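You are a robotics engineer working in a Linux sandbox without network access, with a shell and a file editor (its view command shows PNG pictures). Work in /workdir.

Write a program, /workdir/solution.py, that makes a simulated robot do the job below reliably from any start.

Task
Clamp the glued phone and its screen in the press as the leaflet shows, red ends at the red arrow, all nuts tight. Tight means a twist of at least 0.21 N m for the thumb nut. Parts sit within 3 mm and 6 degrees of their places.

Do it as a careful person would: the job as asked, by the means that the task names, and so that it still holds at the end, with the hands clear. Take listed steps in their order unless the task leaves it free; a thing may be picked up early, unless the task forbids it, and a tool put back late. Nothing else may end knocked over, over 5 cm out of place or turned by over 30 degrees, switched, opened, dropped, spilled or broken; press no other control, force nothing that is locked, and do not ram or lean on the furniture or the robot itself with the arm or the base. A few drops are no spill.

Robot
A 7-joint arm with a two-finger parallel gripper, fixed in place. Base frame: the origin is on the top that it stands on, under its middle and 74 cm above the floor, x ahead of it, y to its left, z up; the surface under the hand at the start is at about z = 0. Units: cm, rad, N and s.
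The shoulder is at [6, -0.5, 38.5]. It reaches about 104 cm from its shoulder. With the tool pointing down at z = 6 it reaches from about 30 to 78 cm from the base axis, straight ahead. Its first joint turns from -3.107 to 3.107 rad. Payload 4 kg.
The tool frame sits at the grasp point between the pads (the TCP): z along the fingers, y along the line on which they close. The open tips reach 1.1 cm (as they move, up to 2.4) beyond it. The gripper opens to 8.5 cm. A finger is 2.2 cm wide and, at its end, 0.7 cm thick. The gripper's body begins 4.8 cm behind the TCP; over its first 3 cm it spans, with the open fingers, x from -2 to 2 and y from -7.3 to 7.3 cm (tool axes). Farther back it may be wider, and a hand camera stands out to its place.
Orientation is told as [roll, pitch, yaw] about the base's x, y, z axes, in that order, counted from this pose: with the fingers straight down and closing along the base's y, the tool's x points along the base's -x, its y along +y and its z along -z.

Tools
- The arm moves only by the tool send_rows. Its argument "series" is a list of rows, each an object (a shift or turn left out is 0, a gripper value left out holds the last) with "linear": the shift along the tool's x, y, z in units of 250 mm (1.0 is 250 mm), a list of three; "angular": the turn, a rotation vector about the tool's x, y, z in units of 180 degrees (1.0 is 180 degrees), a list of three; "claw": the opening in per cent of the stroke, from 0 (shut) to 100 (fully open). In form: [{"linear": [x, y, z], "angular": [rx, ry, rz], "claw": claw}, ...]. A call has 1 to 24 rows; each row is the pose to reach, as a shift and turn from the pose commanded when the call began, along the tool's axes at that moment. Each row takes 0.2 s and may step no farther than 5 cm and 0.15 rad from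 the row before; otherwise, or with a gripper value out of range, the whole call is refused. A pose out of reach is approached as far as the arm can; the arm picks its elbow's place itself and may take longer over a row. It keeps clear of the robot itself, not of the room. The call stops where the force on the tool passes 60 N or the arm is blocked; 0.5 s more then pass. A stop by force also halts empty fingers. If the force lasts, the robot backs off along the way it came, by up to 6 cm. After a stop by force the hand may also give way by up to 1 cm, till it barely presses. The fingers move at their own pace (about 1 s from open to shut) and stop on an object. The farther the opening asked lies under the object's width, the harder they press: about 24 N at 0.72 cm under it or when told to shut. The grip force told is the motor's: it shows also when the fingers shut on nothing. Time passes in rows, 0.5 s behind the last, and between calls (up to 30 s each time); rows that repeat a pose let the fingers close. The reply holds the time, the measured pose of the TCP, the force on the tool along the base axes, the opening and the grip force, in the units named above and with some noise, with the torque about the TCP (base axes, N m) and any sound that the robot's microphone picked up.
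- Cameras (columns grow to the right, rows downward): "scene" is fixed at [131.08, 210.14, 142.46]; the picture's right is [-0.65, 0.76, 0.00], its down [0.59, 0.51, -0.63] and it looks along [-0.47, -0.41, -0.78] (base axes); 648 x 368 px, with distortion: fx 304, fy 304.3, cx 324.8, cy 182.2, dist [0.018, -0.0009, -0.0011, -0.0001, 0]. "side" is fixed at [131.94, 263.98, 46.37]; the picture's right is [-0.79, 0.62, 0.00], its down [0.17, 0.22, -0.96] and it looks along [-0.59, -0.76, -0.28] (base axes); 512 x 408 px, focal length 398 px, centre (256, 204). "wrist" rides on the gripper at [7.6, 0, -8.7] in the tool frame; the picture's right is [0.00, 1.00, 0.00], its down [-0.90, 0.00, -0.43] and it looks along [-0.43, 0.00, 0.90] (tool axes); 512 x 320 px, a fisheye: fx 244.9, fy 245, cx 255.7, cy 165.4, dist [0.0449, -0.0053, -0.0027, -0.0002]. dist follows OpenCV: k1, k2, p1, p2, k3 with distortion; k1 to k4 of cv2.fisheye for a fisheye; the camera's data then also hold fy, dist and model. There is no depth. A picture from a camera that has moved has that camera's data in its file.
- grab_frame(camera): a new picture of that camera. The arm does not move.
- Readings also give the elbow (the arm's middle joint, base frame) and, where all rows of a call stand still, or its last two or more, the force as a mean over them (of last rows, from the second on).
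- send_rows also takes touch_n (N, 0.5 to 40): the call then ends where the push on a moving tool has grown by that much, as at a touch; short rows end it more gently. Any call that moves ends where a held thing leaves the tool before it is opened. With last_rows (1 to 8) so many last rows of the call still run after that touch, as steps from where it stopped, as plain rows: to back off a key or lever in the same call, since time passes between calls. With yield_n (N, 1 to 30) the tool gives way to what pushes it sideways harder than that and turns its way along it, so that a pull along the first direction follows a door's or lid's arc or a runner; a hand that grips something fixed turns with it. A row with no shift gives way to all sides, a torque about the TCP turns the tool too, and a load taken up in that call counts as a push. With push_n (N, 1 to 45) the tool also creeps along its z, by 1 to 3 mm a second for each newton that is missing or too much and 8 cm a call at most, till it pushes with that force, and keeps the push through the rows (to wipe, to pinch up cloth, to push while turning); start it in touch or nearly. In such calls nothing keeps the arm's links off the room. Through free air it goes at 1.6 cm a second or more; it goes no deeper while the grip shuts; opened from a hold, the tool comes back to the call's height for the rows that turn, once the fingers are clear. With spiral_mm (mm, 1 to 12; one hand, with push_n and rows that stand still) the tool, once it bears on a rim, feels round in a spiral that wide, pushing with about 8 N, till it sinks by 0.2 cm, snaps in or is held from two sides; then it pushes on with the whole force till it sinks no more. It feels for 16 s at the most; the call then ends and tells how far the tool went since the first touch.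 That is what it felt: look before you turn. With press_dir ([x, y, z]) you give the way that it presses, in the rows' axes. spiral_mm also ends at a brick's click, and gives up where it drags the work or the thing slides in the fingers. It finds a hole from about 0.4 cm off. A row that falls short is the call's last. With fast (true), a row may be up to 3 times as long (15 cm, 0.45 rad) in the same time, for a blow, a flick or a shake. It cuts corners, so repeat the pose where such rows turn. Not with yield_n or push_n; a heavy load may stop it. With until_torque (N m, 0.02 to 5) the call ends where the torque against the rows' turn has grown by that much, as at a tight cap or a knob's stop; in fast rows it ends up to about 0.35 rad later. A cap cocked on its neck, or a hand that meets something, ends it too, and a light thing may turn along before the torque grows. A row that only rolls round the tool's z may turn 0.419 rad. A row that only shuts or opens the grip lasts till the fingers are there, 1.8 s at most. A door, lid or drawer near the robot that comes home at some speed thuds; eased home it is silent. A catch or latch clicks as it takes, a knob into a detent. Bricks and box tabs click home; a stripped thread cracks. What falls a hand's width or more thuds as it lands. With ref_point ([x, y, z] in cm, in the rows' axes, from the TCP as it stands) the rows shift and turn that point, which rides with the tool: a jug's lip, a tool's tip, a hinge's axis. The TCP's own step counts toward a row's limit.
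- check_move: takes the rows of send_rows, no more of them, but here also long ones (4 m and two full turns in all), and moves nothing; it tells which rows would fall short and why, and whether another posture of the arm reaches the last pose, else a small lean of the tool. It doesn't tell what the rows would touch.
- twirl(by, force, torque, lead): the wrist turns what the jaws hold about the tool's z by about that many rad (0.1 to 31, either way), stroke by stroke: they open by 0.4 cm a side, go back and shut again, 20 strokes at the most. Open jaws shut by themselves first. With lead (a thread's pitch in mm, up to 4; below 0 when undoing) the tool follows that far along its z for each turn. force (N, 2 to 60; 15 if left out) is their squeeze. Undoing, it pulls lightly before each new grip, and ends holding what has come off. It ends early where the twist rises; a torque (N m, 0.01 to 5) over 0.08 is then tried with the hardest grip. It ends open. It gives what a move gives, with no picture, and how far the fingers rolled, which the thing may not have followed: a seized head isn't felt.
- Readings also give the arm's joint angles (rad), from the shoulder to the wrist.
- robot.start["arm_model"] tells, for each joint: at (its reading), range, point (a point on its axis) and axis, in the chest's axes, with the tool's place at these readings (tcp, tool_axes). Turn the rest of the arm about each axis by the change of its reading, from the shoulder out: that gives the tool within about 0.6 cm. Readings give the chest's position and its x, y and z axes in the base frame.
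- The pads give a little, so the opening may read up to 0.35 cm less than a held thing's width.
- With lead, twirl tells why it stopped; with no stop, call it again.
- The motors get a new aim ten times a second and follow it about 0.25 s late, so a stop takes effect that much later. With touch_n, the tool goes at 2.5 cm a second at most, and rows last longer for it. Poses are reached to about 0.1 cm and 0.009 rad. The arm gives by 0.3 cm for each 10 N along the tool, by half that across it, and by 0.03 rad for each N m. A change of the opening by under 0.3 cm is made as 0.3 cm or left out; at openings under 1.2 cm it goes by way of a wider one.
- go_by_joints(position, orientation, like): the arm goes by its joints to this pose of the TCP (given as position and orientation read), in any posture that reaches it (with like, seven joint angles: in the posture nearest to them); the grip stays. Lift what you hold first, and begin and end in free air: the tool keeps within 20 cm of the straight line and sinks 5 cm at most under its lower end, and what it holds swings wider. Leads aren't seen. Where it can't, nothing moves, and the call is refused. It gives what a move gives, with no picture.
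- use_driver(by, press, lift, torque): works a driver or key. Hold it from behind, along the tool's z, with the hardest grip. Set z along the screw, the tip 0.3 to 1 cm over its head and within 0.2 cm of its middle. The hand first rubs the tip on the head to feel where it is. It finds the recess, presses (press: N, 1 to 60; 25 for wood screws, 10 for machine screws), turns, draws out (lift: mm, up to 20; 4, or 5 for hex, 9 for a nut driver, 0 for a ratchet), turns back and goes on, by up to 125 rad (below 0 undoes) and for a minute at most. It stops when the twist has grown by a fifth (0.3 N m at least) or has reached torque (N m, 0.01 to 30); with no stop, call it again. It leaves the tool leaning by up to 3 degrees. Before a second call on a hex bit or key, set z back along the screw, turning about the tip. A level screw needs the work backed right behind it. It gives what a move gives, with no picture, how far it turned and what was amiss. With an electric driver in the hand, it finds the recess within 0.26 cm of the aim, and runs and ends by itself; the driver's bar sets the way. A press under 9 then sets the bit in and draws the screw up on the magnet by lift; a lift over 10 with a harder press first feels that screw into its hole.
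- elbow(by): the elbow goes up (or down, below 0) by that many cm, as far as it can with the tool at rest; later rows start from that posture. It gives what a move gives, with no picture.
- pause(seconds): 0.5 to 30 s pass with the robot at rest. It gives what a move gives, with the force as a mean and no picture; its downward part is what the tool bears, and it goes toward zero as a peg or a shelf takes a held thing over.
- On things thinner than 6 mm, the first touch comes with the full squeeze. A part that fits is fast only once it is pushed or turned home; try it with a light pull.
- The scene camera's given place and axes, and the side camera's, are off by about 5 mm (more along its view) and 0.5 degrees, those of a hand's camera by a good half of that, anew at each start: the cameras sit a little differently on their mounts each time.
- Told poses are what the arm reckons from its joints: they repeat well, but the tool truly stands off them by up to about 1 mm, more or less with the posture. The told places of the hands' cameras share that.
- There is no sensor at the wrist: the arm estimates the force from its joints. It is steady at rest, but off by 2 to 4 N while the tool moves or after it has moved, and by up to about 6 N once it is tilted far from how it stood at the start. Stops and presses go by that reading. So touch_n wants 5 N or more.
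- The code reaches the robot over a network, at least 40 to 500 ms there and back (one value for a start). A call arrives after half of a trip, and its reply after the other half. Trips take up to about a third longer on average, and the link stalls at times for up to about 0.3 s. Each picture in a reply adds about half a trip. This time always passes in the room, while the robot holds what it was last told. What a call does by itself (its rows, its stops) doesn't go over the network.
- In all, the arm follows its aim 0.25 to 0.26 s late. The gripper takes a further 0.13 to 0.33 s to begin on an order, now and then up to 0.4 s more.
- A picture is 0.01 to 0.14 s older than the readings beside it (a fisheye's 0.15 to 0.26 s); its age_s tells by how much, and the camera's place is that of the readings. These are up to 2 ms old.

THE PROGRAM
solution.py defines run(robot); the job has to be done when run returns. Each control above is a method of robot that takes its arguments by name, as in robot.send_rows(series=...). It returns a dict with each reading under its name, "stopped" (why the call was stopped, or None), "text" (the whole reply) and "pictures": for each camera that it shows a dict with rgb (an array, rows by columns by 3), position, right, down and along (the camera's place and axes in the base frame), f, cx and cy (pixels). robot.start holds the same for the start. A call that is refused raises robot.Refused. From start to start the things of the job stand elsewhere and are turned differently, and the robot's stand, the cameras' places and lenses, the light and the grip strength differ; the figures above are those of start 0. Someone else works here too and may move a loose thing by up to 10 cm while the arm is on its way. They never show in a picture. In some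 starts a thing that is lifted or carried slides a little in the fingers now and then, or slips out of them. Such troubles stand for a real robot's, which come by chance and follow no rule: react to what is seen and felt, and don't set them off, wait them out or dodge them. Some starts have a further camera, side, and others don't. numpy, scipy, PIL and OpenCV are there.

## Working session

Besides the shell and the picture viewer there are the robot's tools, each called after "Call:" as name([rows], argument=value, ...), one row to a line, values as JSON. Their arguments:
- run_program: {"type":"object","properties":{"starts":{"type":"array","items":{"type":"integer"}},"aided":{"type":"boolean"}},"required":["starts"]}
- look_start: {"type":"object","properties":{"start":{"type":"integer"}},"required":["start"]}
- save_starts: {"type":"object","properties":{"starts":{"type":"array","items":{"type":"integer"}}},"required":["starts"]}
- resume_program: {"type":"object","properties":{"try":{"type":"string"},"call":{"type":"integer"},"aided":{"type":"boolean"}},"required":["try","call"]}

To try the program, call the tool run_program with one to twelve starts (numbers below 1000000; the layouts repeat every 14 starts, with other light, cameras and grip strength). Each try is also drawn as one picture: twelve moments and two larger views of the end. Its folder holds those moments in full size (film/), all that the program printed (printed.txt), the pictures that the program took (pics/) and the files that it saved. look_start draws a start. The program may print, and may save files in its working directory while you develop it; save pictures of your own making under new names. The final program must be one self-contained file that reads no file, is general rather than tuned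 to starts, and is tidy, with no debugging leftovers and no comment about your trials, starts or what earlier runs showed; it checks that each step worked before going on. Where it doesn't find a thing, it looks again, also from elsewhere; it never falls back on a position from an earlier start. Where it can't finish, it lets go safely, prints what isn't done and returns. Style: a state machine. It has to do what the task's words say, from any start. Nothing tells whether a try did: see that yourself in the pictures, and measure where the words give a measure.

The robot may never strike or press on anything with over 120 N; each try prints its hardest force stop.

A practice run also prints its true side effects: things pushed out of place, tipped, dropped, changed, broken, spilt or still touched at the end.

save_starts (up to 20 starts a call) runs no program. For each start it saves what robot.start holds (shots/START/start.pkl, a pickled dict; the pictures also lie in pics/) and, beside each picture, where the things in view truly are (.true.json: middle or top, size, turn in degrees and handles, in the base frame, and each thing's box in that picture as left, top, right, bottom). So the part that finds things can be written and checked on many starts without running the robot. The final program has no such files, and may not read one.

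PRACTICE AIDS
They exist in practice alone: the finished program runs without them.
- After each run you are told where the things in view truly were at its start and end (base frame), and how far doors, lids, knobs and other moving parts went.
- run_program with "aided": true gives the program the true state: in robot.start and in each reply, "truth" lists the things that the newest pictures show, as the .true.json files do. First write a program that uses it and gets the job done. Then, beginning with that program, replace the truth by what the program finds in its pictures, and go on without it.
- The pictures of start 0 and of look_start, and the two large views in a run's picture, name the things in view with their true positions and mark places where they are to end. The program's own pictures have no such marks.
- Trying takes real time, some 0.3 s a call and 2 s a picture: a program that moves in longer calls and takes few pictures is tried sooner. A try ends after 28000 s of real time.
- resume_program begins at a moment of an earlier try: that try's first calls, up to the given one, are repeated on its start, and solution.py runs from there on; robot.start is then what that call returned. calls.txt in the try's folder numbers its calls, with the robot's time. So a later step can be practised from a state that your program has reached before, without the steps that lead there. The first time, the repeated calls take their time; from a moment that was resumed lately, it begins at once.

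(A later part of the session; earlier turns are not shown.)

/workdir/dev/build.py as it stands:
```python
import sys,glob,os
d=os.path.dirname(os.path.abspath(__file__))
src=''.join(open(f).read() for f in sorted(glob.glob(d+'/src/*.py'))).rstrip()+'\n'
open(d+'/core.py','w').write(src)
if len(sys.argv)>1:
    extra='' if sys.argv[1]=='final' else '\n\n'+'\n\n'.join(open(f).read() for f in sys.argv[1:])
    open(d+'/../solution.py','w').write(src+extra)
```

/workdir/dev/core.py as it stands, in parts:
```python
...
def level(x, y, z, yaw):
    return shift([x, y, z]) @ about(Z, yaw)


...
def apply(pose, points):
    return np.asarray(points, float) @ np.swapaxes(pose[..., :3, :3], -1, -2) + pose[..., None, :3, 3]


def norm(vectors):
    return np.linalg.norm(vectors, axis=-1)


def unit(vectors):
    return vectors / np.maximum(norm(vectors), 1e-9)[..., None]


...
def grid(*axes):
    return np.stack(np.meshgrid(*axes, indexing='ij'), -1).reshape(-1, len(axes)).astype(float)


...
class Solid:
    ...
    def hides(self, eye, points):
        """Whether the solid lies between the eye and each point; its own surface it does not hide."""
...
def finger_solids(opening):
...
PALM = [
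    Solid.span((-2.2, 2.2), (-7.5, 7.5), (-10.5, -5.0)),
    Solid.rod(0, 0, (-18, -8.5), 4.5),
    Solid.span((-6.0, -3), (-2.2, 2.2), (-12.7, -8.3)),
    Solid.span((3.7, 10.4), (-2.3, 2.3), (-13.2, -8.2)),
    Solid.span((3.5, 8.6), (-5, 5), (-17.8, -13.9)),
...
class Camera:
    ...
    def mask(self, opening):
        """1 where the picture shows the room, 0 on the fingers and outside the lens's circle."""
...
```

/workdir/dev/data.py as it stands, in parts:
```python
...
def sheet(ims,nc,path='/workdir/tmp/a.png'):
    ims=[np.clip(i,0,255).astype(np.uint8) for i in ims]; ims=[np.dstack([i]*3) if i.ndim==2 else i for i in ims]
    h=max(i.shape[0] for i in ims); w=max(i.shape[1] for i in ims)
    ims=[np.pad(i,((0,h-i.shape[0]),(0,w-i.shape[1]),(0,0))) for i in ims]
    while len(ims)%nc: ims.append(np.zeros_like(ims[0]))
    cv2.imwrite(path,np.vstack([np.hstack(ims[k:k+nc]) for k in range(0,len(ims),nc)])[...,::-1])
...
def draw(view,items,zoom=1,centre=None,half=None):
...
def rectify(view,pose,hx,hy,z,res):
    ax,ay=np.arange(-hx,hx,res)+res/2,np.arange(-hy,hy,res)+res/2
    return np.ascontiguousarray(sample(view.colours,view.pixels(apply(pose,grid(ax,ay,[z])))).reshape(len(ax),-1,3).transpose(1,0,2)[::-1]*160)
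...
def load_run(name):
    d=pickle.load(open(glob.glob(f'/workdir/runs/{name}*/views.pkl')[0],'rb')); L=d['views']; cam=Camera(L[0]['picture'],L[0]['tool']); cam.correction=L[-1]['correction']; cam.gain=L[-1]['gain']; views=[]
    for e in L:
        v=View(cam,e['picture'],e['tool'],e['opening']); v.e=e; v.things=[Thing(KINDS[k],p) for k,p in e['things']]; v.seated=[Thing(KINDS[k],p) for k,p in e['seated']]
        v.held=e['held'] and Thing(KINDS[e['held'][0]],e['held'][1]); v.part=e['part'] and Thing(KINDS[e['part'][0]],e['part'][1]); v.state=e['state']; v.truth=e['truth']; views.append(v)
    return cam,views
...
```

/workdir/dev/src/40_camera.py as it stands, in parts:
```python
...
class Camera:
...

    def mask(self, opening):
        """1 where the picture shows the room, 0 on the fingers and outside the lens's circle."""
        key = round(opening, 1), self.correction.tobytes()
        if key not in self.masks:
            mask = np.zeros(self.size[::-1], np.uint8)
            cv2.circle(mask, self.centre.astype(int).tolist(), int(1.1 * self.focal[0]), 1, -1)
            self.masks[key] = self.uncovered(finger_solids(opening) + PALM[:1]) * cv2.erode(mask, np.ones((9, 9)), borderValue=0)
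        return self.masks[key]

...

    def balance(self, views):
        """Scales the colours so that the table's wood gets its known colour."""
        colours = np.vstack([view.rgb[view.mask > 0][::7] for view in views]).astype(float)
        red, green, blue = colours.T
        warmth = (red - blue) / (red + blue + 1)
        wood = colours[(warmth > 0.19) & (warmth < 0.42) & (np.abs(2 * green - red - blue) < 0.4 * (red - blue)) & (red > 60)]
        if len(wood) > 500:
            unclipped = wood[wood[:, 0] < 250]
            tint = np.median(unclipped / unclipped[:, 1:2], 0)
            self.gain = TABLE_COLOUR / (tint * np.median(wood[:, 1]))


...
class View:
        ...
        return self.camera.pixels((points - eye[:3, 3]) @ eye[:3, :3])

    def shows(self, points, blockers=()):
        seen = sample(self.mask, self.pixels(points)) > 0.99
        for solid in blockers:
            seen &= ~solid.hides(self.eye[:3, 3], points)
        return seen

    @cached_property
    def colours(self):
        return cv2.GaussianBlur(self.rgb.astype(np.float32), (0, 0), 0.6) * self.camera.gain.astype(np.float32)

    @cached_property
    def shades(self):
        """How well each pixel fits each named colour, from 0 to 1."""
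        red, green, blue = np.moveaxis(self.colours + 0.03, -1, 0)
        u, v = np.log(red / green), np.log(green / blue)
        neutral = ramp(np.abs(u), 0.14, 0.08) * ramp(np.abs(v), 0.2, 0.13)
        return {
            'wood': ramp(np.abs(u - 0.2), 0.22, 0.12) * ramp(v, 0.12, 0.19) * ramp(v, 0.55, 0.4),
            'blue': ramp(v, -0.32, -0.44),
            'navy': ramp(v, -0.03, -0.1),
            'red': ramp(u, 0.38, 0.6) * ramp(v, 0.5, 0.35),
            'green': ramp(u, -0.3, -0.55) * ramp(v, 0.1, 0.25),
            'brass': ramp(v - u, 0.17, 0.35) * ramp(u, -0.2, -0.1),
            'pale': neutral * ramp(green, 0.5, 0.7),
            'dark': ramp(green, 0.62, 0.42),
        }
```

```bash
cd /workdir && cat > lg <<'EOF'
#!/bin/sh
# lg RUN [from-pattern] [to-pattern]: compact log
sed -e 's/; the commanded pose.*//' -e 's/send_rows//' -e 's/the force on the tool changed by as much as was asked/TOUCH/' -e "s/'touch_n': /t/" -e 's/, /,/g' /workdir/runs/$1*/log.txt | sed -n "/${2:-.}/,/${3:-NEVER}/p" | cut -c1-230
EOF
chmod +x lg; ./lg 014 | sed -n '1,45p'; ./lg 014 'CHOOSE.* pad left 13' | head -130
```

```text
CHOOSE #76 peg left 18 (80s)
  move cost 1.5 at [61.4,22.0,4.0] lean 0 q [0.4,0.9,-0.0,1.2,0.0,1.0,-0.9]
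TAKE #76 peg left 18 (82s)
  #77  {'claw': 39} t 185 [48.56,24.14,13.89] F [-0.0,-1.0,-1.0] op 3.28 
  fit peg v0x1 s=1.00 d=[0.02,-0.02,-0.0] r=[0.0,0.0,0.2] z=0.00 err [-0.04,0.04,0.0] yaw 0.0 tilt 0.0/0
  fit peg v0x1 s=1.00 d=[-0.0,0.0,-0.0] r=[0.0,0.0,0.2] z=0.00 err [-0.04,0.04,0.0] yaw 0.0 tilt 0.0/0
  #81  {t10} t 194 [61.46,21.95,8.4] F [0.0,-1.0,0.0] op 3.28 
  fit peg v1x1 s=1.00 d=[-0.01,0.01,-0.0] r=[0.0,0.0,-0.0] z=0.00 err [-0.06,0.06,0.0] yaw 0.0 tilt 0.0/0
  fit peg v1x2 s=1.00 d=[0.01,-0.01,-0.0] r=[0.0,0.0,0.2] z=0.00 err [-0.04,0.05,0.0] yaw 0.0 tilt 0.0/0
  #84  {t10} t 197 [61.45,21.92,5.62] F [-0.0,-0.0,1.0] op 3.28 
  #85  {t8} t 198 [61.47,21.94,4.05] F [1.0,-1.0,0.0] op 3.28 
  #86  {'claw': 5} t 200 [61.47,21.93,4.04] F [0.0,-1.0,0.0] op 1.41 
  #87   t 203 [61.43,21.95,14.91] F [0.0,0.0,1.0] op 0.35 stopped in row 11: the held thing left the tool
AFTER_SETBACK #87 peg left 18 (94s) stopped in row 11: the held thing left the tool
RECOVER #87 peg left 18 (94s)
EXAMINE #87 peg left 18 (94s)
  things [('peg',[61.4,21.9,2.1],0,'err [-0.0,0.05,-0.0] yaw 0.0 tilt 0.0/0')]
  missing {} walls 2
CHOOSE #98 peg left 18 (104s)
  move cost 1.5 at [61.4,21.9,4.0] lean 0 q [0.4,0.9,-0.0,1.2,0.0,1.0,-0.4]
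TAKE #98 peg left 18 (108s)
  #99  {'claw': 39} t 224 [61.35,23.12,16.01] F [-1.0,-0.0,1.0] op 3.23 
  fit peg v5x1 s=1.00 d=[-0.01,-0.02,-0.0] r=[0.0,0.0,0.1] z=-0.01 err [-0.02,0.03,-0.01] yaw 0.0 tilt 0.0/0
  fit peg v5x1 s=1.00 d=[-0.0,-0.0,-0.0] r=[0.0,0.0,0.1] z=-0.01 err [-0.02,0.03,-0.01] yaw 0.0 tilt 0.0/0
  #103  {t10} t 234 [61.37,21.91,8.37] F [-1.0,-1.0,-0.0] op 3.23 
  fit peg v6x1 s=1.00 d=[0.0,0.01,0.0] r=[0.0,0.0,0.2] z=-0.01 err [-0.02,0.04,-0.01] yaw 0.0 tilt 0.0/0
  fit peg v6x2 s=1.00 d=[0.01,-0.0,-0.0] r=[0.0,0.0,0.2] z=-0.01 err [-0.01,0.04,-0.01] yaw 0.0 tilt 0.0/0
  #106  {t10} t 236 [61.37,21.93,5.64] F [-1.0,0.0,1.0] op 3.23 
  #107  {t8} t 238 [61.45,21.97,3.99] F [-0.0,-0.0,0.0] op 3.23 
  #108  {'claw': 5} t 240 [61.45,21.98,4.0] F [-0.0,-0.0,0.0] op 1.41 
  #109   t 242 [61.35,21.92,14.98] F [1.0,-1.0,-0.0] op 1.41 
CARRY #109 peg left 18 (119s)
  fit peg v7x1 s=1.00 d=[0.02,0.0,0.05] r=[-0.0,-1.0,0.0] z=11.02 err [0.05,0.02,0.02] yaw 0.0 tilt 1.1/0
  move cost 1.8 at [35.8,30.0,4.3] lean 1 q [0.8,0.7,-0.0,1.9,0.0,0.6,0.1]
SEAT #112 peg left 18 (122s)
  fit peg v8x1 s=0.87 d=[0.03,0.03,-0.02] r=[0.3,-0.3,0.0] z=9.80 err [0.02,0.03,0.0] yaw 0.0 tilt 0.3/1
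  fit base v8x1 s=0.97 d=[-0.0,0.01,0.02] r=[0.0,0.0,0.1] z=-0.07 err [-0.05,0.09,-0.07] yaw 0.5 tilt 0.0/0
  #115  {t10} t 251 [35.8,30.03,6.25] F [-1.0,-1.0,0.0] op 1.41 
  fit peg v9x1 s=1.00 d=[-0.04,-0.04,-0.02] r=[-0.4,0.3,0.0] z=2.26 err [-0.05,0.07,-0.04] yaw 0.0 tilt 0.3/1
  fit base v9x1 s=0.92 d=[0.01,-0.03,0.02] r=[0.0,0.0,-0.0] z=-0.05 err [-0.04,0.06,-0.05] yaw 0.5 tilt 0.0/0
  #118  {t10} t 253 [35.82,30.03,5.8] F [-0.0,-0.0,0.0] op 1.41 
  #119  {t6} t 256 [35.9,30.0,4.39] F [-1.0,-0.0,4.0] op 1.41 
  fit peg v10x1 s=0.81 d=[-0.0,0.0,-0.01] r=[0.3,-0.2,0.0] z=0.39 err [-0.04,0.06,-0.01] yaw 0.0 tilt 0.6/1
  #122  {'claw': 27} t 259 [35.83,29.94,4.18] F [-0.0,-1.0,1.0] op 2.27 
  #123   t 261 [35.84,30.05,13.82] F [-1.0,0.0,1.0] op 2.27 
CHOOSE #246 pad left 13 (271s)
  move cost 0.0 at [59.8,8.4,2.0] lean 1 q [0.2,0.9,-0.0,1.5,-0.0,0.8,-0.0]
TAKE #246 pad left 13 (271s)
  #247  {'claw': 90} t 464 [39.89,32.28,13.93] F [-1.0,-1.0,-1.0] op 7.76 
  fit pad v40x1 s=1.00 d=[0.0,0.05,0.01] r=[0.1,-0.7,-0.0] z=-0.10 err [-0.07,0.07,-0.1] yaw -0.0 tilt 0.2/0
  fit pad v40x1 s=1.00 d=[-0.0,-0.0,-0.02] r=[-0.0,0.1,0.0] z=-0.12 err [-0.07,0.06,-0.12] yaw -0.0 tilt 0.1/0
  #251  {t10} t 475 [59.75,8.4,6.34] F [-1.0,-2.0,1.0] op 7.76 
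  fit pad v41x1 s=0.99 d=[0.01,-0.01,0.06] r=[-0.5,-0.2,-0.0] z=-0.06 err [-0.06,0.06,-0.06] yaw -0.0 tilt 0.4/0
  fit pad v41x2 s=0.99 d=[0.01,0.0,0.03] r=[-0.0,-0.0,0.0] z=-0.03 err [-0.05,0.06,-0.03] yaw -0.0 tilt 0.4/0
  #254  {t10} t 478 [59.77,8.5,3.71] F [-1.0,-1.0,1.0] op 7.76 
  #255  {t8} t 480 [59.67,8.44,2.11] F [-0.0,-1.0,-0.0] op 7.76 
  #256  {'claw': 56} t 482 [59.68,8.46,2.14] F [-2.0,-1.0,2.0] op 5.6 
  #257   t 484 [59.85,8.42,12.98] F [-1.0,-2.0,-1.0] op 5.6 
CARRY #257 pad left 13 (283s)
  fit pad v42x1 s=1.00 d=[-0.06,-0.0,-0.41] r=[0.0,0.4,0.2] z=10.43 err [-0.11,0.0,-0.37] yaw -0.1 tilt 0.3/0
  move cost 0.0 at [42.2,27.0,3.9] lean 0 q [0.6,0.7,-0.0,1.8,0.0,0.6,-1.1]
SEAT #261 pad left 13 (288s)
  fit pad v43x1 s=1.00 d=[0.01,-0.02,-0.02] r=[-0.1,0.1,-0.1] z=9.80 err [-0.09,0.11,-0.4] yaw 0.4 tilt 0.2/0
  fit base v43x1 s=0.98 d=[-0.01,0.02,-0.0] r=[0.0,0.0,-0.1] z=-0.03 err [-0.04,0.08,-0.03] yaw 0.4 tilt 0.0/0
  #264  {t10} t 494 [42.19,27.09,7.71] F [-2.0,-2.0,-1.0] op 5.6 
  fit pad v44x1 s=0.93 d=[0.01,-0.0,-0.03] r=[-0.1,-0.3,0.2] z=5.15 err [-0.03,0.09,-0.45] yaw 0.6 tilt 0.5/1
  fit base v44x1 s=0.96 d=[0.02,-0.01,-0.01] r=[0.0,0.0,0.1] z=-0.03 err [-0.02,0.07,-0.03] yaw 0.5 tilt 0.0/0
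  #267  {t10} t 496 [42.19,27.07,7.21] F [0.0,-0.0,-2.0] op 5.6 
  #268  {t10} t 502 [42.15,27.05,4.0] F [-1.0,-1.0,-0.0] op 5.6 
  fit pad v45x1 s=0.79 d=[-0.02,0.02,0.04] r=[0.1,0.0,0.1] z=1.49 err [-0.08,0.08,-0.41] yaw 0.7 tilt 0.1/0
  #271  {'claw': 79} t 504 [42.17,27.05,4.03] F [-1.0,-0.0,1.0] op 6.72 
  #272   t 506 [42.25,27.03,12.37] F [-1.0,-1.0,0.0] op 6.72 
CONFIRM #272 pad left 13 (301s)
  fit base v46x1 s=0.94 d=[-0.05,0.03,0.01] r=[0.0,0.0,-0.0] z=-0.03 err [-0.07,0.1,-0.03] yaw 0.5 tilt 0.0/0
  fit pad v46x1 s=0.89 d=[-0.02,0.03,-0.07] r=[-0.1,-0.8,-0.0] z=1.30 err [-0.09,0.03,-0.1] yaw 0.5 tilt 0.8/0
CHOOSE #274 phone left 12 (302s)
  move cost 0.0 at [63.9,40.3,3.2] lean 1 q [0.6,1.3,-0.0,0.5,0.0,1.4,0.0]
TAKE #274 phone left 12 (302s)
  #275  {'claw': 91} t 509 [42.22,27.01,12.33] F [-1.0,-1.0,0.0] op 7.71 
  fit phone v47x1 s=0.82 d=[-0.09,-0.15,-0.26] r=[1.8,-0.2,0.0] z=0.89 err [-0.13,-0.05,-0.36] yaw 0.1 tilt 0.8/0
  fit phone v47x1 s=0.86 d=[-0.0,-0.0,-0.03] r=[0.1,0.2,-0.0] z=0.86 err [-0.14,-0.05,-0.39] yaw 0.0 tilt 0.8/0
  #280  {t10} t 519 [63.83,40.08,7.18] F [-1.0,-2.0,-0.0] op 7.71 
  fit phone v48x1 s=0.80 d=[-0.08,-0.01,0.1] r=[0.1,0.7,-0.1] z=0.96 err [-0.22,-0.06,-0.29] yaw -0.1 tilt 1.0/0
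  fit phone v48x2 s=0.80 d=[0.02,0.04,0.12] r=[4.0,3.0,-0.1] z=1.08 err [-0.18,-0.04,-0.18] yaw -0.2 tilt 5.9/0
  #283  {t10} t 522 [63.73,39.91,4.73] F [0.0,-1.0,-0.0] op 7.71 
  #284  {t8} t 524 [63.85,39.9,3.04] F [-0.0,-1.0,-0.0] op 7.71 
  #285  {'claw': 57} t 525 [63.84,39.91,3.07] F [-1.0,-0.0,-0.0] op 5.92 
  #286   t 528 [63.83,40.4,14.2] F [-1.0,-0.0,-1.0] op 5.92 
CARRY #286 phone left 12 (314s)
  fit phone v49x1 s=0.70 d=[-0.01,-0.02,-0.01] r=[-0.3,-0.1,-0.2] z=12.14 err [-0.17,-0.08,-0.21] yaw -0.3 tilt 5.4/0
  move cost 0.0 at [42.1,27.1,4.4] lean 0 q [0.6,0.7,-0.0,1.8,-0.0,0.6,-1.1]
SEAT #291 phone left 12 (320s)
  fit phone v50x1 s=0.69 d=[-0.05,0.01,0.01] r=[-0.3,-0.0,-0.0] z=9.81 err [-0.2,0.06,-0.14] yaw -0.6 tilt 0.6/6
  fit base v50x1 s=0.98 d=[0.01,-0.06,-0.0] r=[0.0,0.0,0.2] z=-0.03 err [-0.06,0.04,-0.03] yaw 0.7 tilt 0.0/0
  #294  {t10} t 539 [42.17,27.08,7.15] F [-0.0,-2.0,-2.0] op 5.92 
  fit phone v51x1 s=0.70 d=[-0.02,0.01,-0.0] r=[-0.2,0.1,-0.0] z=5.19 err [-0.19,0.13,-0.16] yaw -0.6 tilt 0.2/5
  fit base v51x1 s=0.93 d=[0.01,0.05,-0.01] r=[0.0,0.0,-0.2] z=-0.04 err [-0.05,0.09,-0.04] yaw 0.5 tilt 0.0/0
  #297  {t10} t 542 [42.19,27.02,6.65] F [0.0,0.0,-0.0] op 5.92 
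  #298  {t10} t 545 [42.27,27.04,4.5] F [0.0,-2.0,-1.0] op 5.92 
  fit phone v52x1 s=0.71 d=[0.02,-0.01,0.03] r=[-0.2,0.1,-0.0] z=2.51 err [-0.2,0.07,-0.14] yaw -0.6 tilt 0.4/5
  #301  {'claw': 79} t 548 [42.25,27.04,4.4] F [-1.0,-2.0,0.0] op 6.85 
  #302   t 550 [42.15,27.06,11.94] F [-2.0,0.0,-0.0] op 6.85 
CONFIRM #302 phone left 12 (334s)
  fit base v53x1 s=0.83 d=[-0.03,-0.02,0.01] r=[0.0,0.0,0.0] z=-0.03 err [-0.08,0.07,-0.03] yaw 0.5 tilt 0.0/0
  fit phone v53x1 s=0.73 d=[0.05,0.01,-0.31] r=[1.3,-0.3,0.1] z=2.07 err [-0.23,0.07,-0.38] yaw -0.4 tilt 1.3/0
CHOOSE #304 screen left 11 (335s)
  move cost 1.7 at [76.2,49.0,3.2] lean 24 q [0.8,1.4,1.2,0.6,-1.3,1.1,0.3]
TAKE #304 screen left 11 (335s)
  #305  {'claw': 92} t 553 [42.17,27.06,11.9] F [-2.0,0.0,-0.0] op 7.84 
  fit screen v54x1 s=0.53 d=[-0.03,-0.01,0.01] r=[-1.5,-1.3,0.1] z=1.08 err [-0.09,0.08,-0.07] yaw -0.0 tilt 0.7/0
AFTER_SETBACK #309 screen left 11 (339s) the screen is not where it was
RECOVER #309 screen left 11 (339s)
  #310  {'claw': 92} t 560 [74.41,47.6,14.04] F [-1.0,-2.0,0.0] op 7.84 
  #311   t 561 [74.43,47.61,13.91] F [-1.0,-2.0,-0.0] op 7.84 
EXAMINE #311 screen left 11 (340s)
  things []
  missing {} walls 2
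CHOOSE #322 screen left 11 (350s)
  move cost 1.1 at [76.1,49.0,3.2] lean 24 q [0.6,1.3,-0.0,0.6,-0.0,0.9,0.0]
TAKE #322 screen left 11 (350s)
  #323  {'claw': 92} t 583 [73.87,41.32,13.83] F [-1.0,-2.0,-0.0] op 7.84 
  fit screen v58x1 s=0.55 d=[-0.03,-0.05,0.1] r=[-1.5,-0.5,0.1] z=1.11 err [-0.1,0.05,-0.04] yaw 0.0 tilt 1.3/0
  fit screen v58x1 s=0.55 d=[0.0,0.0,0.01] r=[0.1,0.1,-0.0] z=1.12 err [-0.09,0.05,-0.03] yaw 0.0 tilt 1.1/0
  #327  {t10} t 592 [75.35,48.52,7.63] F [-1.0,-2.0,-1.0] op 7.84 
  fit screen v59x1 s=0.60 d=[0.04,0.03,0.07] r=[-0.1,1.1,0.0] z=1.20 err [-0.05,0.09,0.05] yaw 0.1 tilt 1.3/0
  fit screen v59x2 s=0.57 d=[-0.01,-0.01,0.0] r=[0.4,-0.2,-0.0] z=1.20 err [-0.06,0.08,0.05] yaw 0.0 tilt 0.8/0
  #330  {t10} t 595 [75.9,48.82,5.04] F [-1.0,-2.0,0.0] op 7.84 
  #331  {t8} t 597 [76.03,48.94,3.31] F [-1.0,-4.0,-1.0] op 7.84 
  #332  {'claw': 58} t 599 [76.03,48.95,3.32] F [-1.0,-4.0,-1.0] op 5.89 
  #333   t 602 [74.4,47.84,13.94] F [-1.0,-3.0,-1.0] op 5.89 
CARRY #333 screen left 11 (362s)
  fit screen v60x1 s=0.48 d=[0.14,0.12,-0.05] r=[0.3,-0.0,-0.1] z=11.65 err [0.03,0.03,-0.1] yaw 0.2 tilt 0.9/0
AFTER_SETBACK #335 screen left 11 (363s) the screen does not sit in the fingers as it should
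RECOVER #335 screen left 11 (363s)
EXAMINE #335 screen left 11 (363s)
  things []
  missing {} walls 2
CARRY #345 screen left 11 (384s)
  fit screen v64x1 s=0.40 d=[0.11,0.36,-0.0] r=[0.9,-0.2,-0.2] z=11.77 err [0.08,0.28,-0.08] yaw 0.3 tilt 11.1/11
AFTER_SETBACK #347 screen left 11 (385s) the screen does not sit in the fingers as it should
RECOVER #347 screen left 11 (385s)
SEARCH #347 screen left 11 (385s)
  #378 go_by_joints  t 694 [25.92,-25.11,34.01] F [-0.0,-1.0,0.0] op 4.67 the held thing left the tool
AFTER_SETBACK #378 screen left 11 (467s) the held thing left the tool
RECOVER #378 screen left 11 (467s)
EXAMINE #378 screen left 11 (467s)
  things []
  missing {'screen': 1} walls 2
CHOOSE #387 screen left 11 (477s)
SEARCH #387 screen left 11 (477s)
  things [('screen',[-0.5,-24.7,0.3],0,'err [0.09,-0.07,0.21] yaw 0.1 tilt 0.1/0')]
  missing {} walls 2
CHOOSE #421 screen left 11 (531s)
AFTER_SETBACK #421 screen left 11 (532s) there is no way to take the screen
RECOVER #421 screen left 11 (532s)
EXAMINE #421 screen left 11 (532s)
  things []
  missing {} walls 2
CHOOSE #432 screen left 11 (544s)
AFTER_SETBACK #432 screen left 11 (545s) there is no way to take the screen
RECOVER #432 screen left 11 (545s)
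EXAMINE #432 screen left 11 (545s)
  things []
  missing {} walls 2
CHOOSE #443 screen left 11 (557s)
AFTER_SETBACK #443 screen left 11 (557s) there is no way to take the screen
RECOVER #443 screen left 11 (557s)
EXAMINE #443 screen left 11 (557s)
  things []
  missing {} walls 2
CHOOSE #454 screen left 11 (569s)
AFTER_SETBACK #454 screen left 11 (569s) there is no way to take the screen
RECOVER #454 screen left 11 (569s)
EXAMINE #454 screen left 11 (569s)
  things []
```

```bash
cd /workdir && cat > tmp/f.py <<'EOF'
from data import *
cam,views=load_run(sys.argv[1]); ids=eval(sys.argv[2]); z=float(sys.argv[3]) if len(sys.argv)>3 else 1.5; ims=[]
for i in ids:
    v=views[i]; nxt=views[min(i+1,len(views)-1)]; items=[]
    if v.held: items=[(v.held.kind.outlines,v.tool@(nxt.held or v.held).pose)]
    elif v.state=='take': items=[(v.part.kind.outlines,v.part.pose)]
    im=draw(v,items if len(sys.argv)<5 else [],z); cv2.putText(im,f'{i} {v.state}',(5,20),0,.6,(255,255,0),2); ims.append(im)
sheet(ims,int(1600//(512*z)))
EOF
./py tmp/f.py 014 "[41,42,48,49,59,60]" 1.5
```

```text
(no output)
```

View /workdir/tmp/a.png

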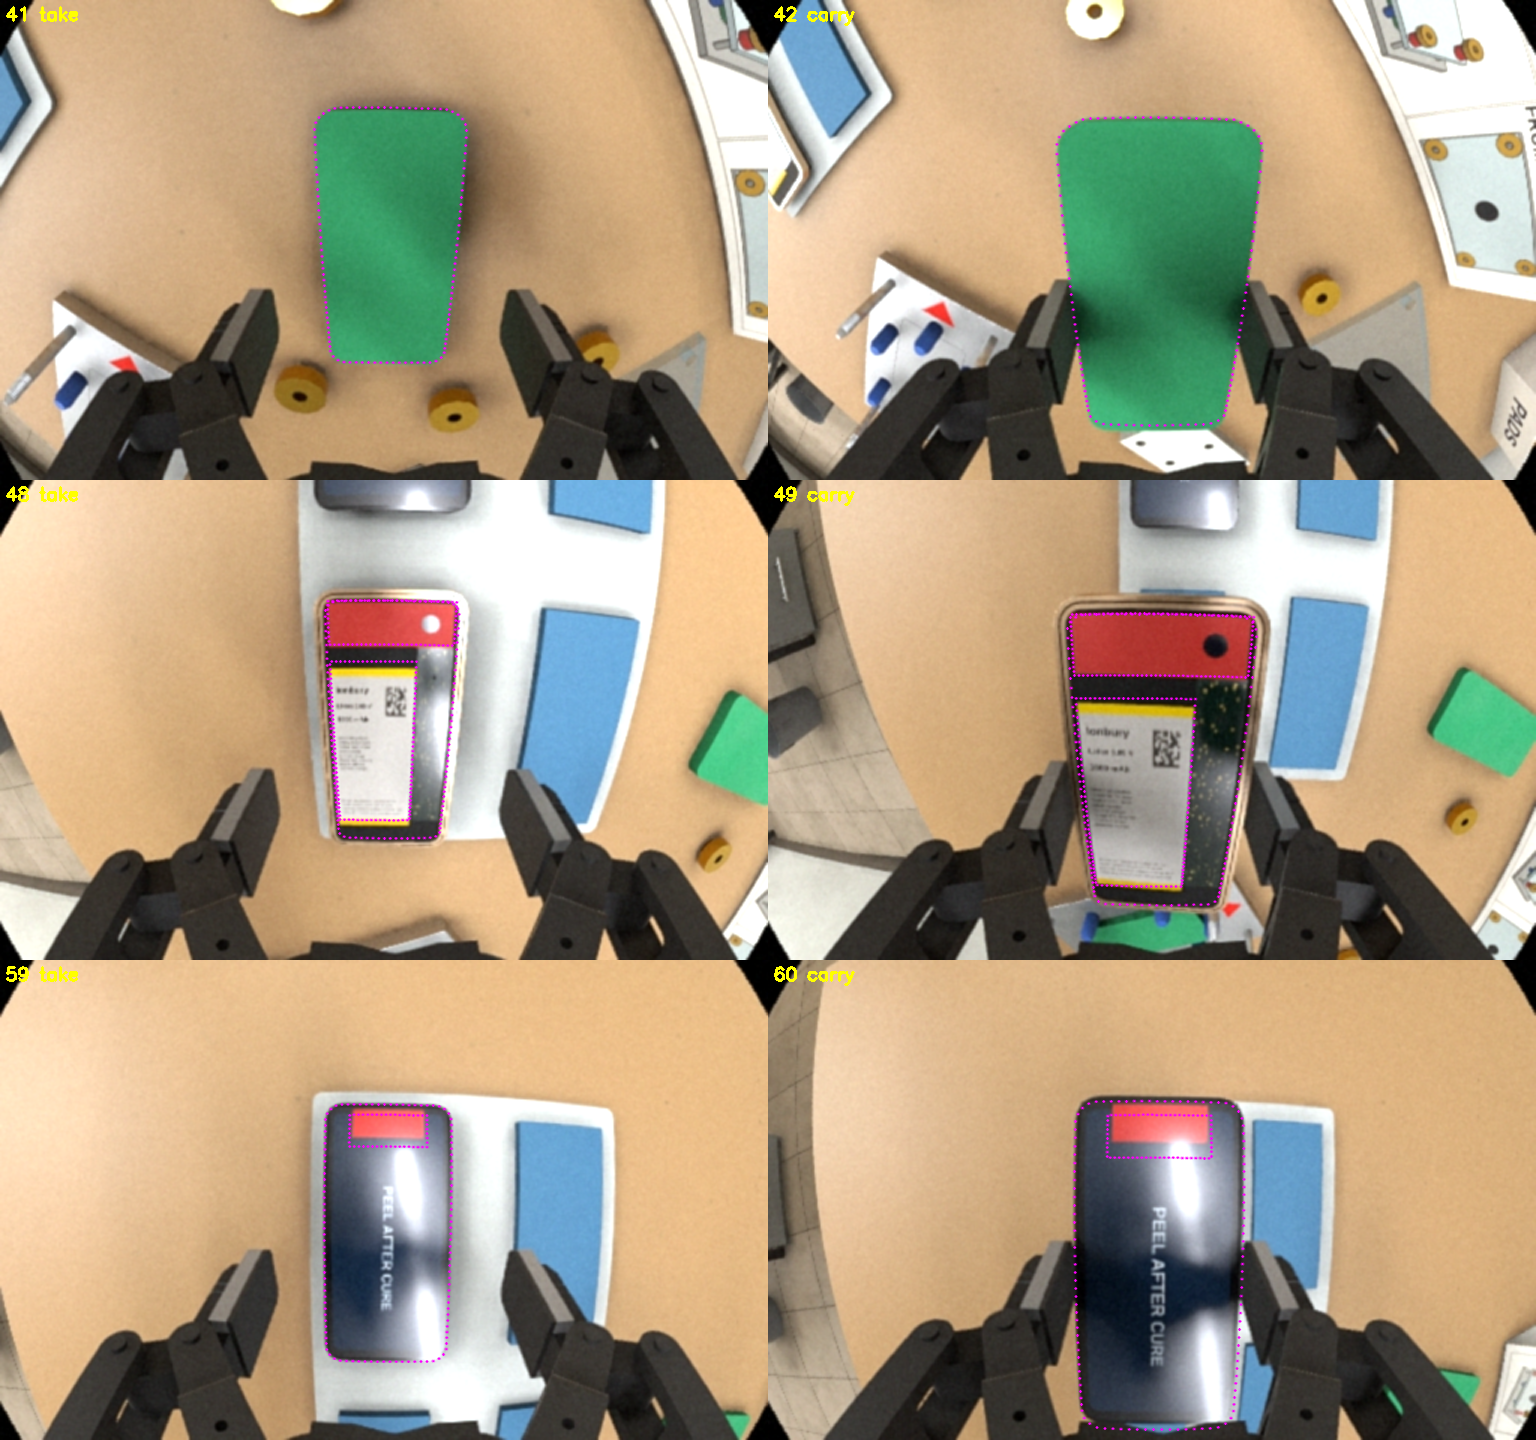

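```bash
cd /workdir && cat > tmp/r.py <<'EOF'
from data import *
cam,views=load_run('014'); ims=[]
def tp(v,name,h,yaw,near):
    t=min([t for t in v.truth if t['name']==name],key=lambda t:norm(np.array(t['centre'][:2])-near)); print(t['centre'],t['yaw'],t['tilt']); return t
def rect(v,pose,z):
    im=np.clip(rectify(v,pose,7,3.6,z,0.02),0,255).astype(np.uint8).copy()
    for x in range(-6,7): cv2.line(im,(350+x*50,0),(350+x*50,12),(255,0,255),1); cv2.line(im,(350+x*50,348),(350+x*50,360),(255,0,255),1)
    for y in range(-3,4): cv2.line(im,(0,180-y*50),(12,180-y*50),(255,0,255),1); cv2.line(im,(688,180-y*50),(700,180-y*50),(255,0,255),1)
    return im
for i in (47,48):
    v=views[i]; t=tp(v,'glued phone',0,0,(64,40)); ims.append(rect(v,level(63.85,40.15,1.2,math.radians(-144)),0.7))
for i in (53,):
    v=views[i]; t=tp(v,'glued phone',0,0,(64,40)); ims.append(rect(v,level(42.35,27.07,2.4,math.radians(156)),0.7))
for i in (54,58,59):
    v=views[i]; t=tp(v,'new screen',0,0,(64,40)); ims.append(rect(v,level(76.35,49.17,1.2,math.radians(-144)),0.25))
for i in (42,20):
    v=views[i]; im=np.clip(v.colours*160,0,255)*(0.55+0.45*v.mask[...,None])+(1-v.mask[...,None])*(60,0,0); ims.append(cv2.resize(im.astype(np.float32),None,fx=1.36,fy=1.36))
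sheet(ims,2)
EOF
./py tmp/r.py
```

```text
[63.9, 40.1, 1.6] -144.0 0
[63.9, 40.1, 1.6] -144.0 0
[42.4, 27.0, 2.8] 156.0 0
[76.4, 49.1, 1.3] -144.0 0
[76.4, 49.1, 1.3] -144.0 0
[76.4, 49.1, 1.3] -144.0 0
```

View /workdir/tmp/a.png

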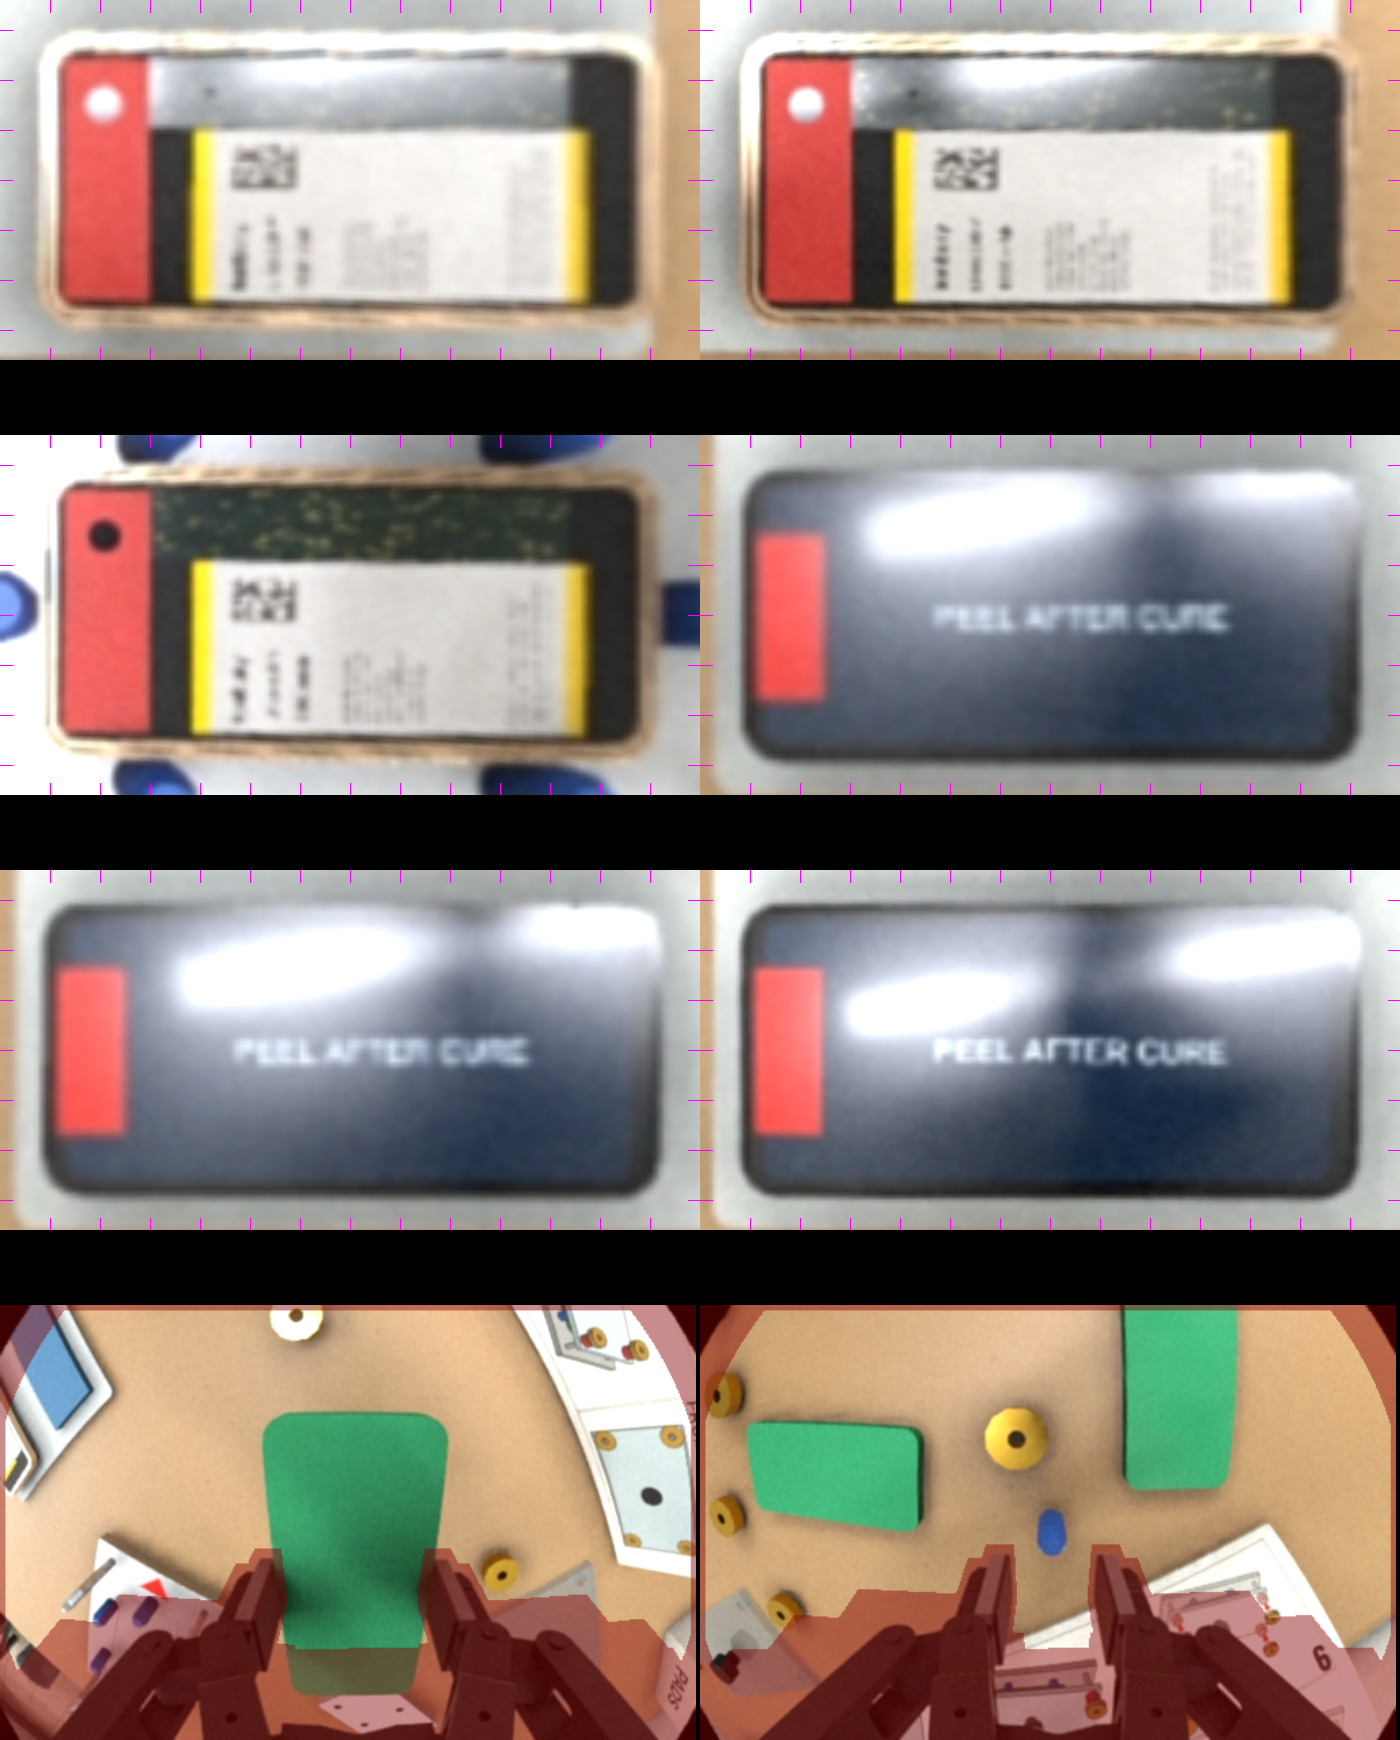

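```bash
cd /workdir && python3 - <<'EOF'
p='dev/src/40_camera.py'; s=open(p).read()
a=s.index('    def mask(self, opening):'); b=s.index('    def balance(')
s=s[:a]+'''    @cached_property
    def rays(self):
        """Where the pixels of a picture of half the size look, in the camera's own frame."""
        flat = (grid(*(np.arange(0.5, size, 2) for size in self.size[::-1]))[:, ::-1] - self.centre) / self.focal
        angles = np.linspace(0, 1.5, 100)
        angle = np.interp(norm(flat), angles * np.polyval(self.bend, angles ** 2), angles)
        return np.c_[unit(flat) * np.sin(angle)[:, None], np.cos(angle)]

    def mask(self, opening):
        """1 where the picture shows the room, 0 on the fingers and outside the lens's circle."""
        key = round(opening, 1), self.correction.tobytes()
        if key not in self.masks:
            circle = cv2.circle(np.zeros(self.size[::-1], np.uint8), self.centre.astype(int).tolist(), int(1.1 * self.focal[0]), 1, -1)
            self.masks[key] = self.uncovered(finger_solids(opening) + [KNUCKLES]) * cv2.erode(circle, np.ones((9, 9)), borderValue=0)
        return self.masks[key]

    def uncovered(self, solids):
        """1 where the picture is clear of these solids, which ride with the tool."""
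        eye = self.mount @ self.correction
        hidden = np.any([solid.hides(eye[:3, 3], apply(eye, 50 * self.rays)) for solid in solids], axis=0)
        mask = cv2.resize(np.float32(~hidden).reshape(self.size[1] // 2, -1), self.size.tolist(), interpolation=cv2.INTER_NEAREST)
        return cv2.erode(mask, np.ones((9, 9)))

'''+s[b:]
s=s.replace("+ [KNUCKLES])","+ PALM[:1])")
open(p,'w').write(s)
EOF
python3 dev/build.py; cat > tmp/r2.py <<'EOF'
from data import *
import time
cam,views=load_run('014'); ims=[]
for i in (42,20,7,2,48,49):
    v=views[i]; im=np.clip(v.colours*160,0,255)*(0.55+0.45*v.mask[...,None])+(1-v.mask[...,None])*(60,0,0); ims.append(im)
t=time.time(); cam.mask(0.1); print(time.time()-t)
sheet(ims,3)
EOF
./py tmp/r2.py
```

```text
0.09982514381408691
```

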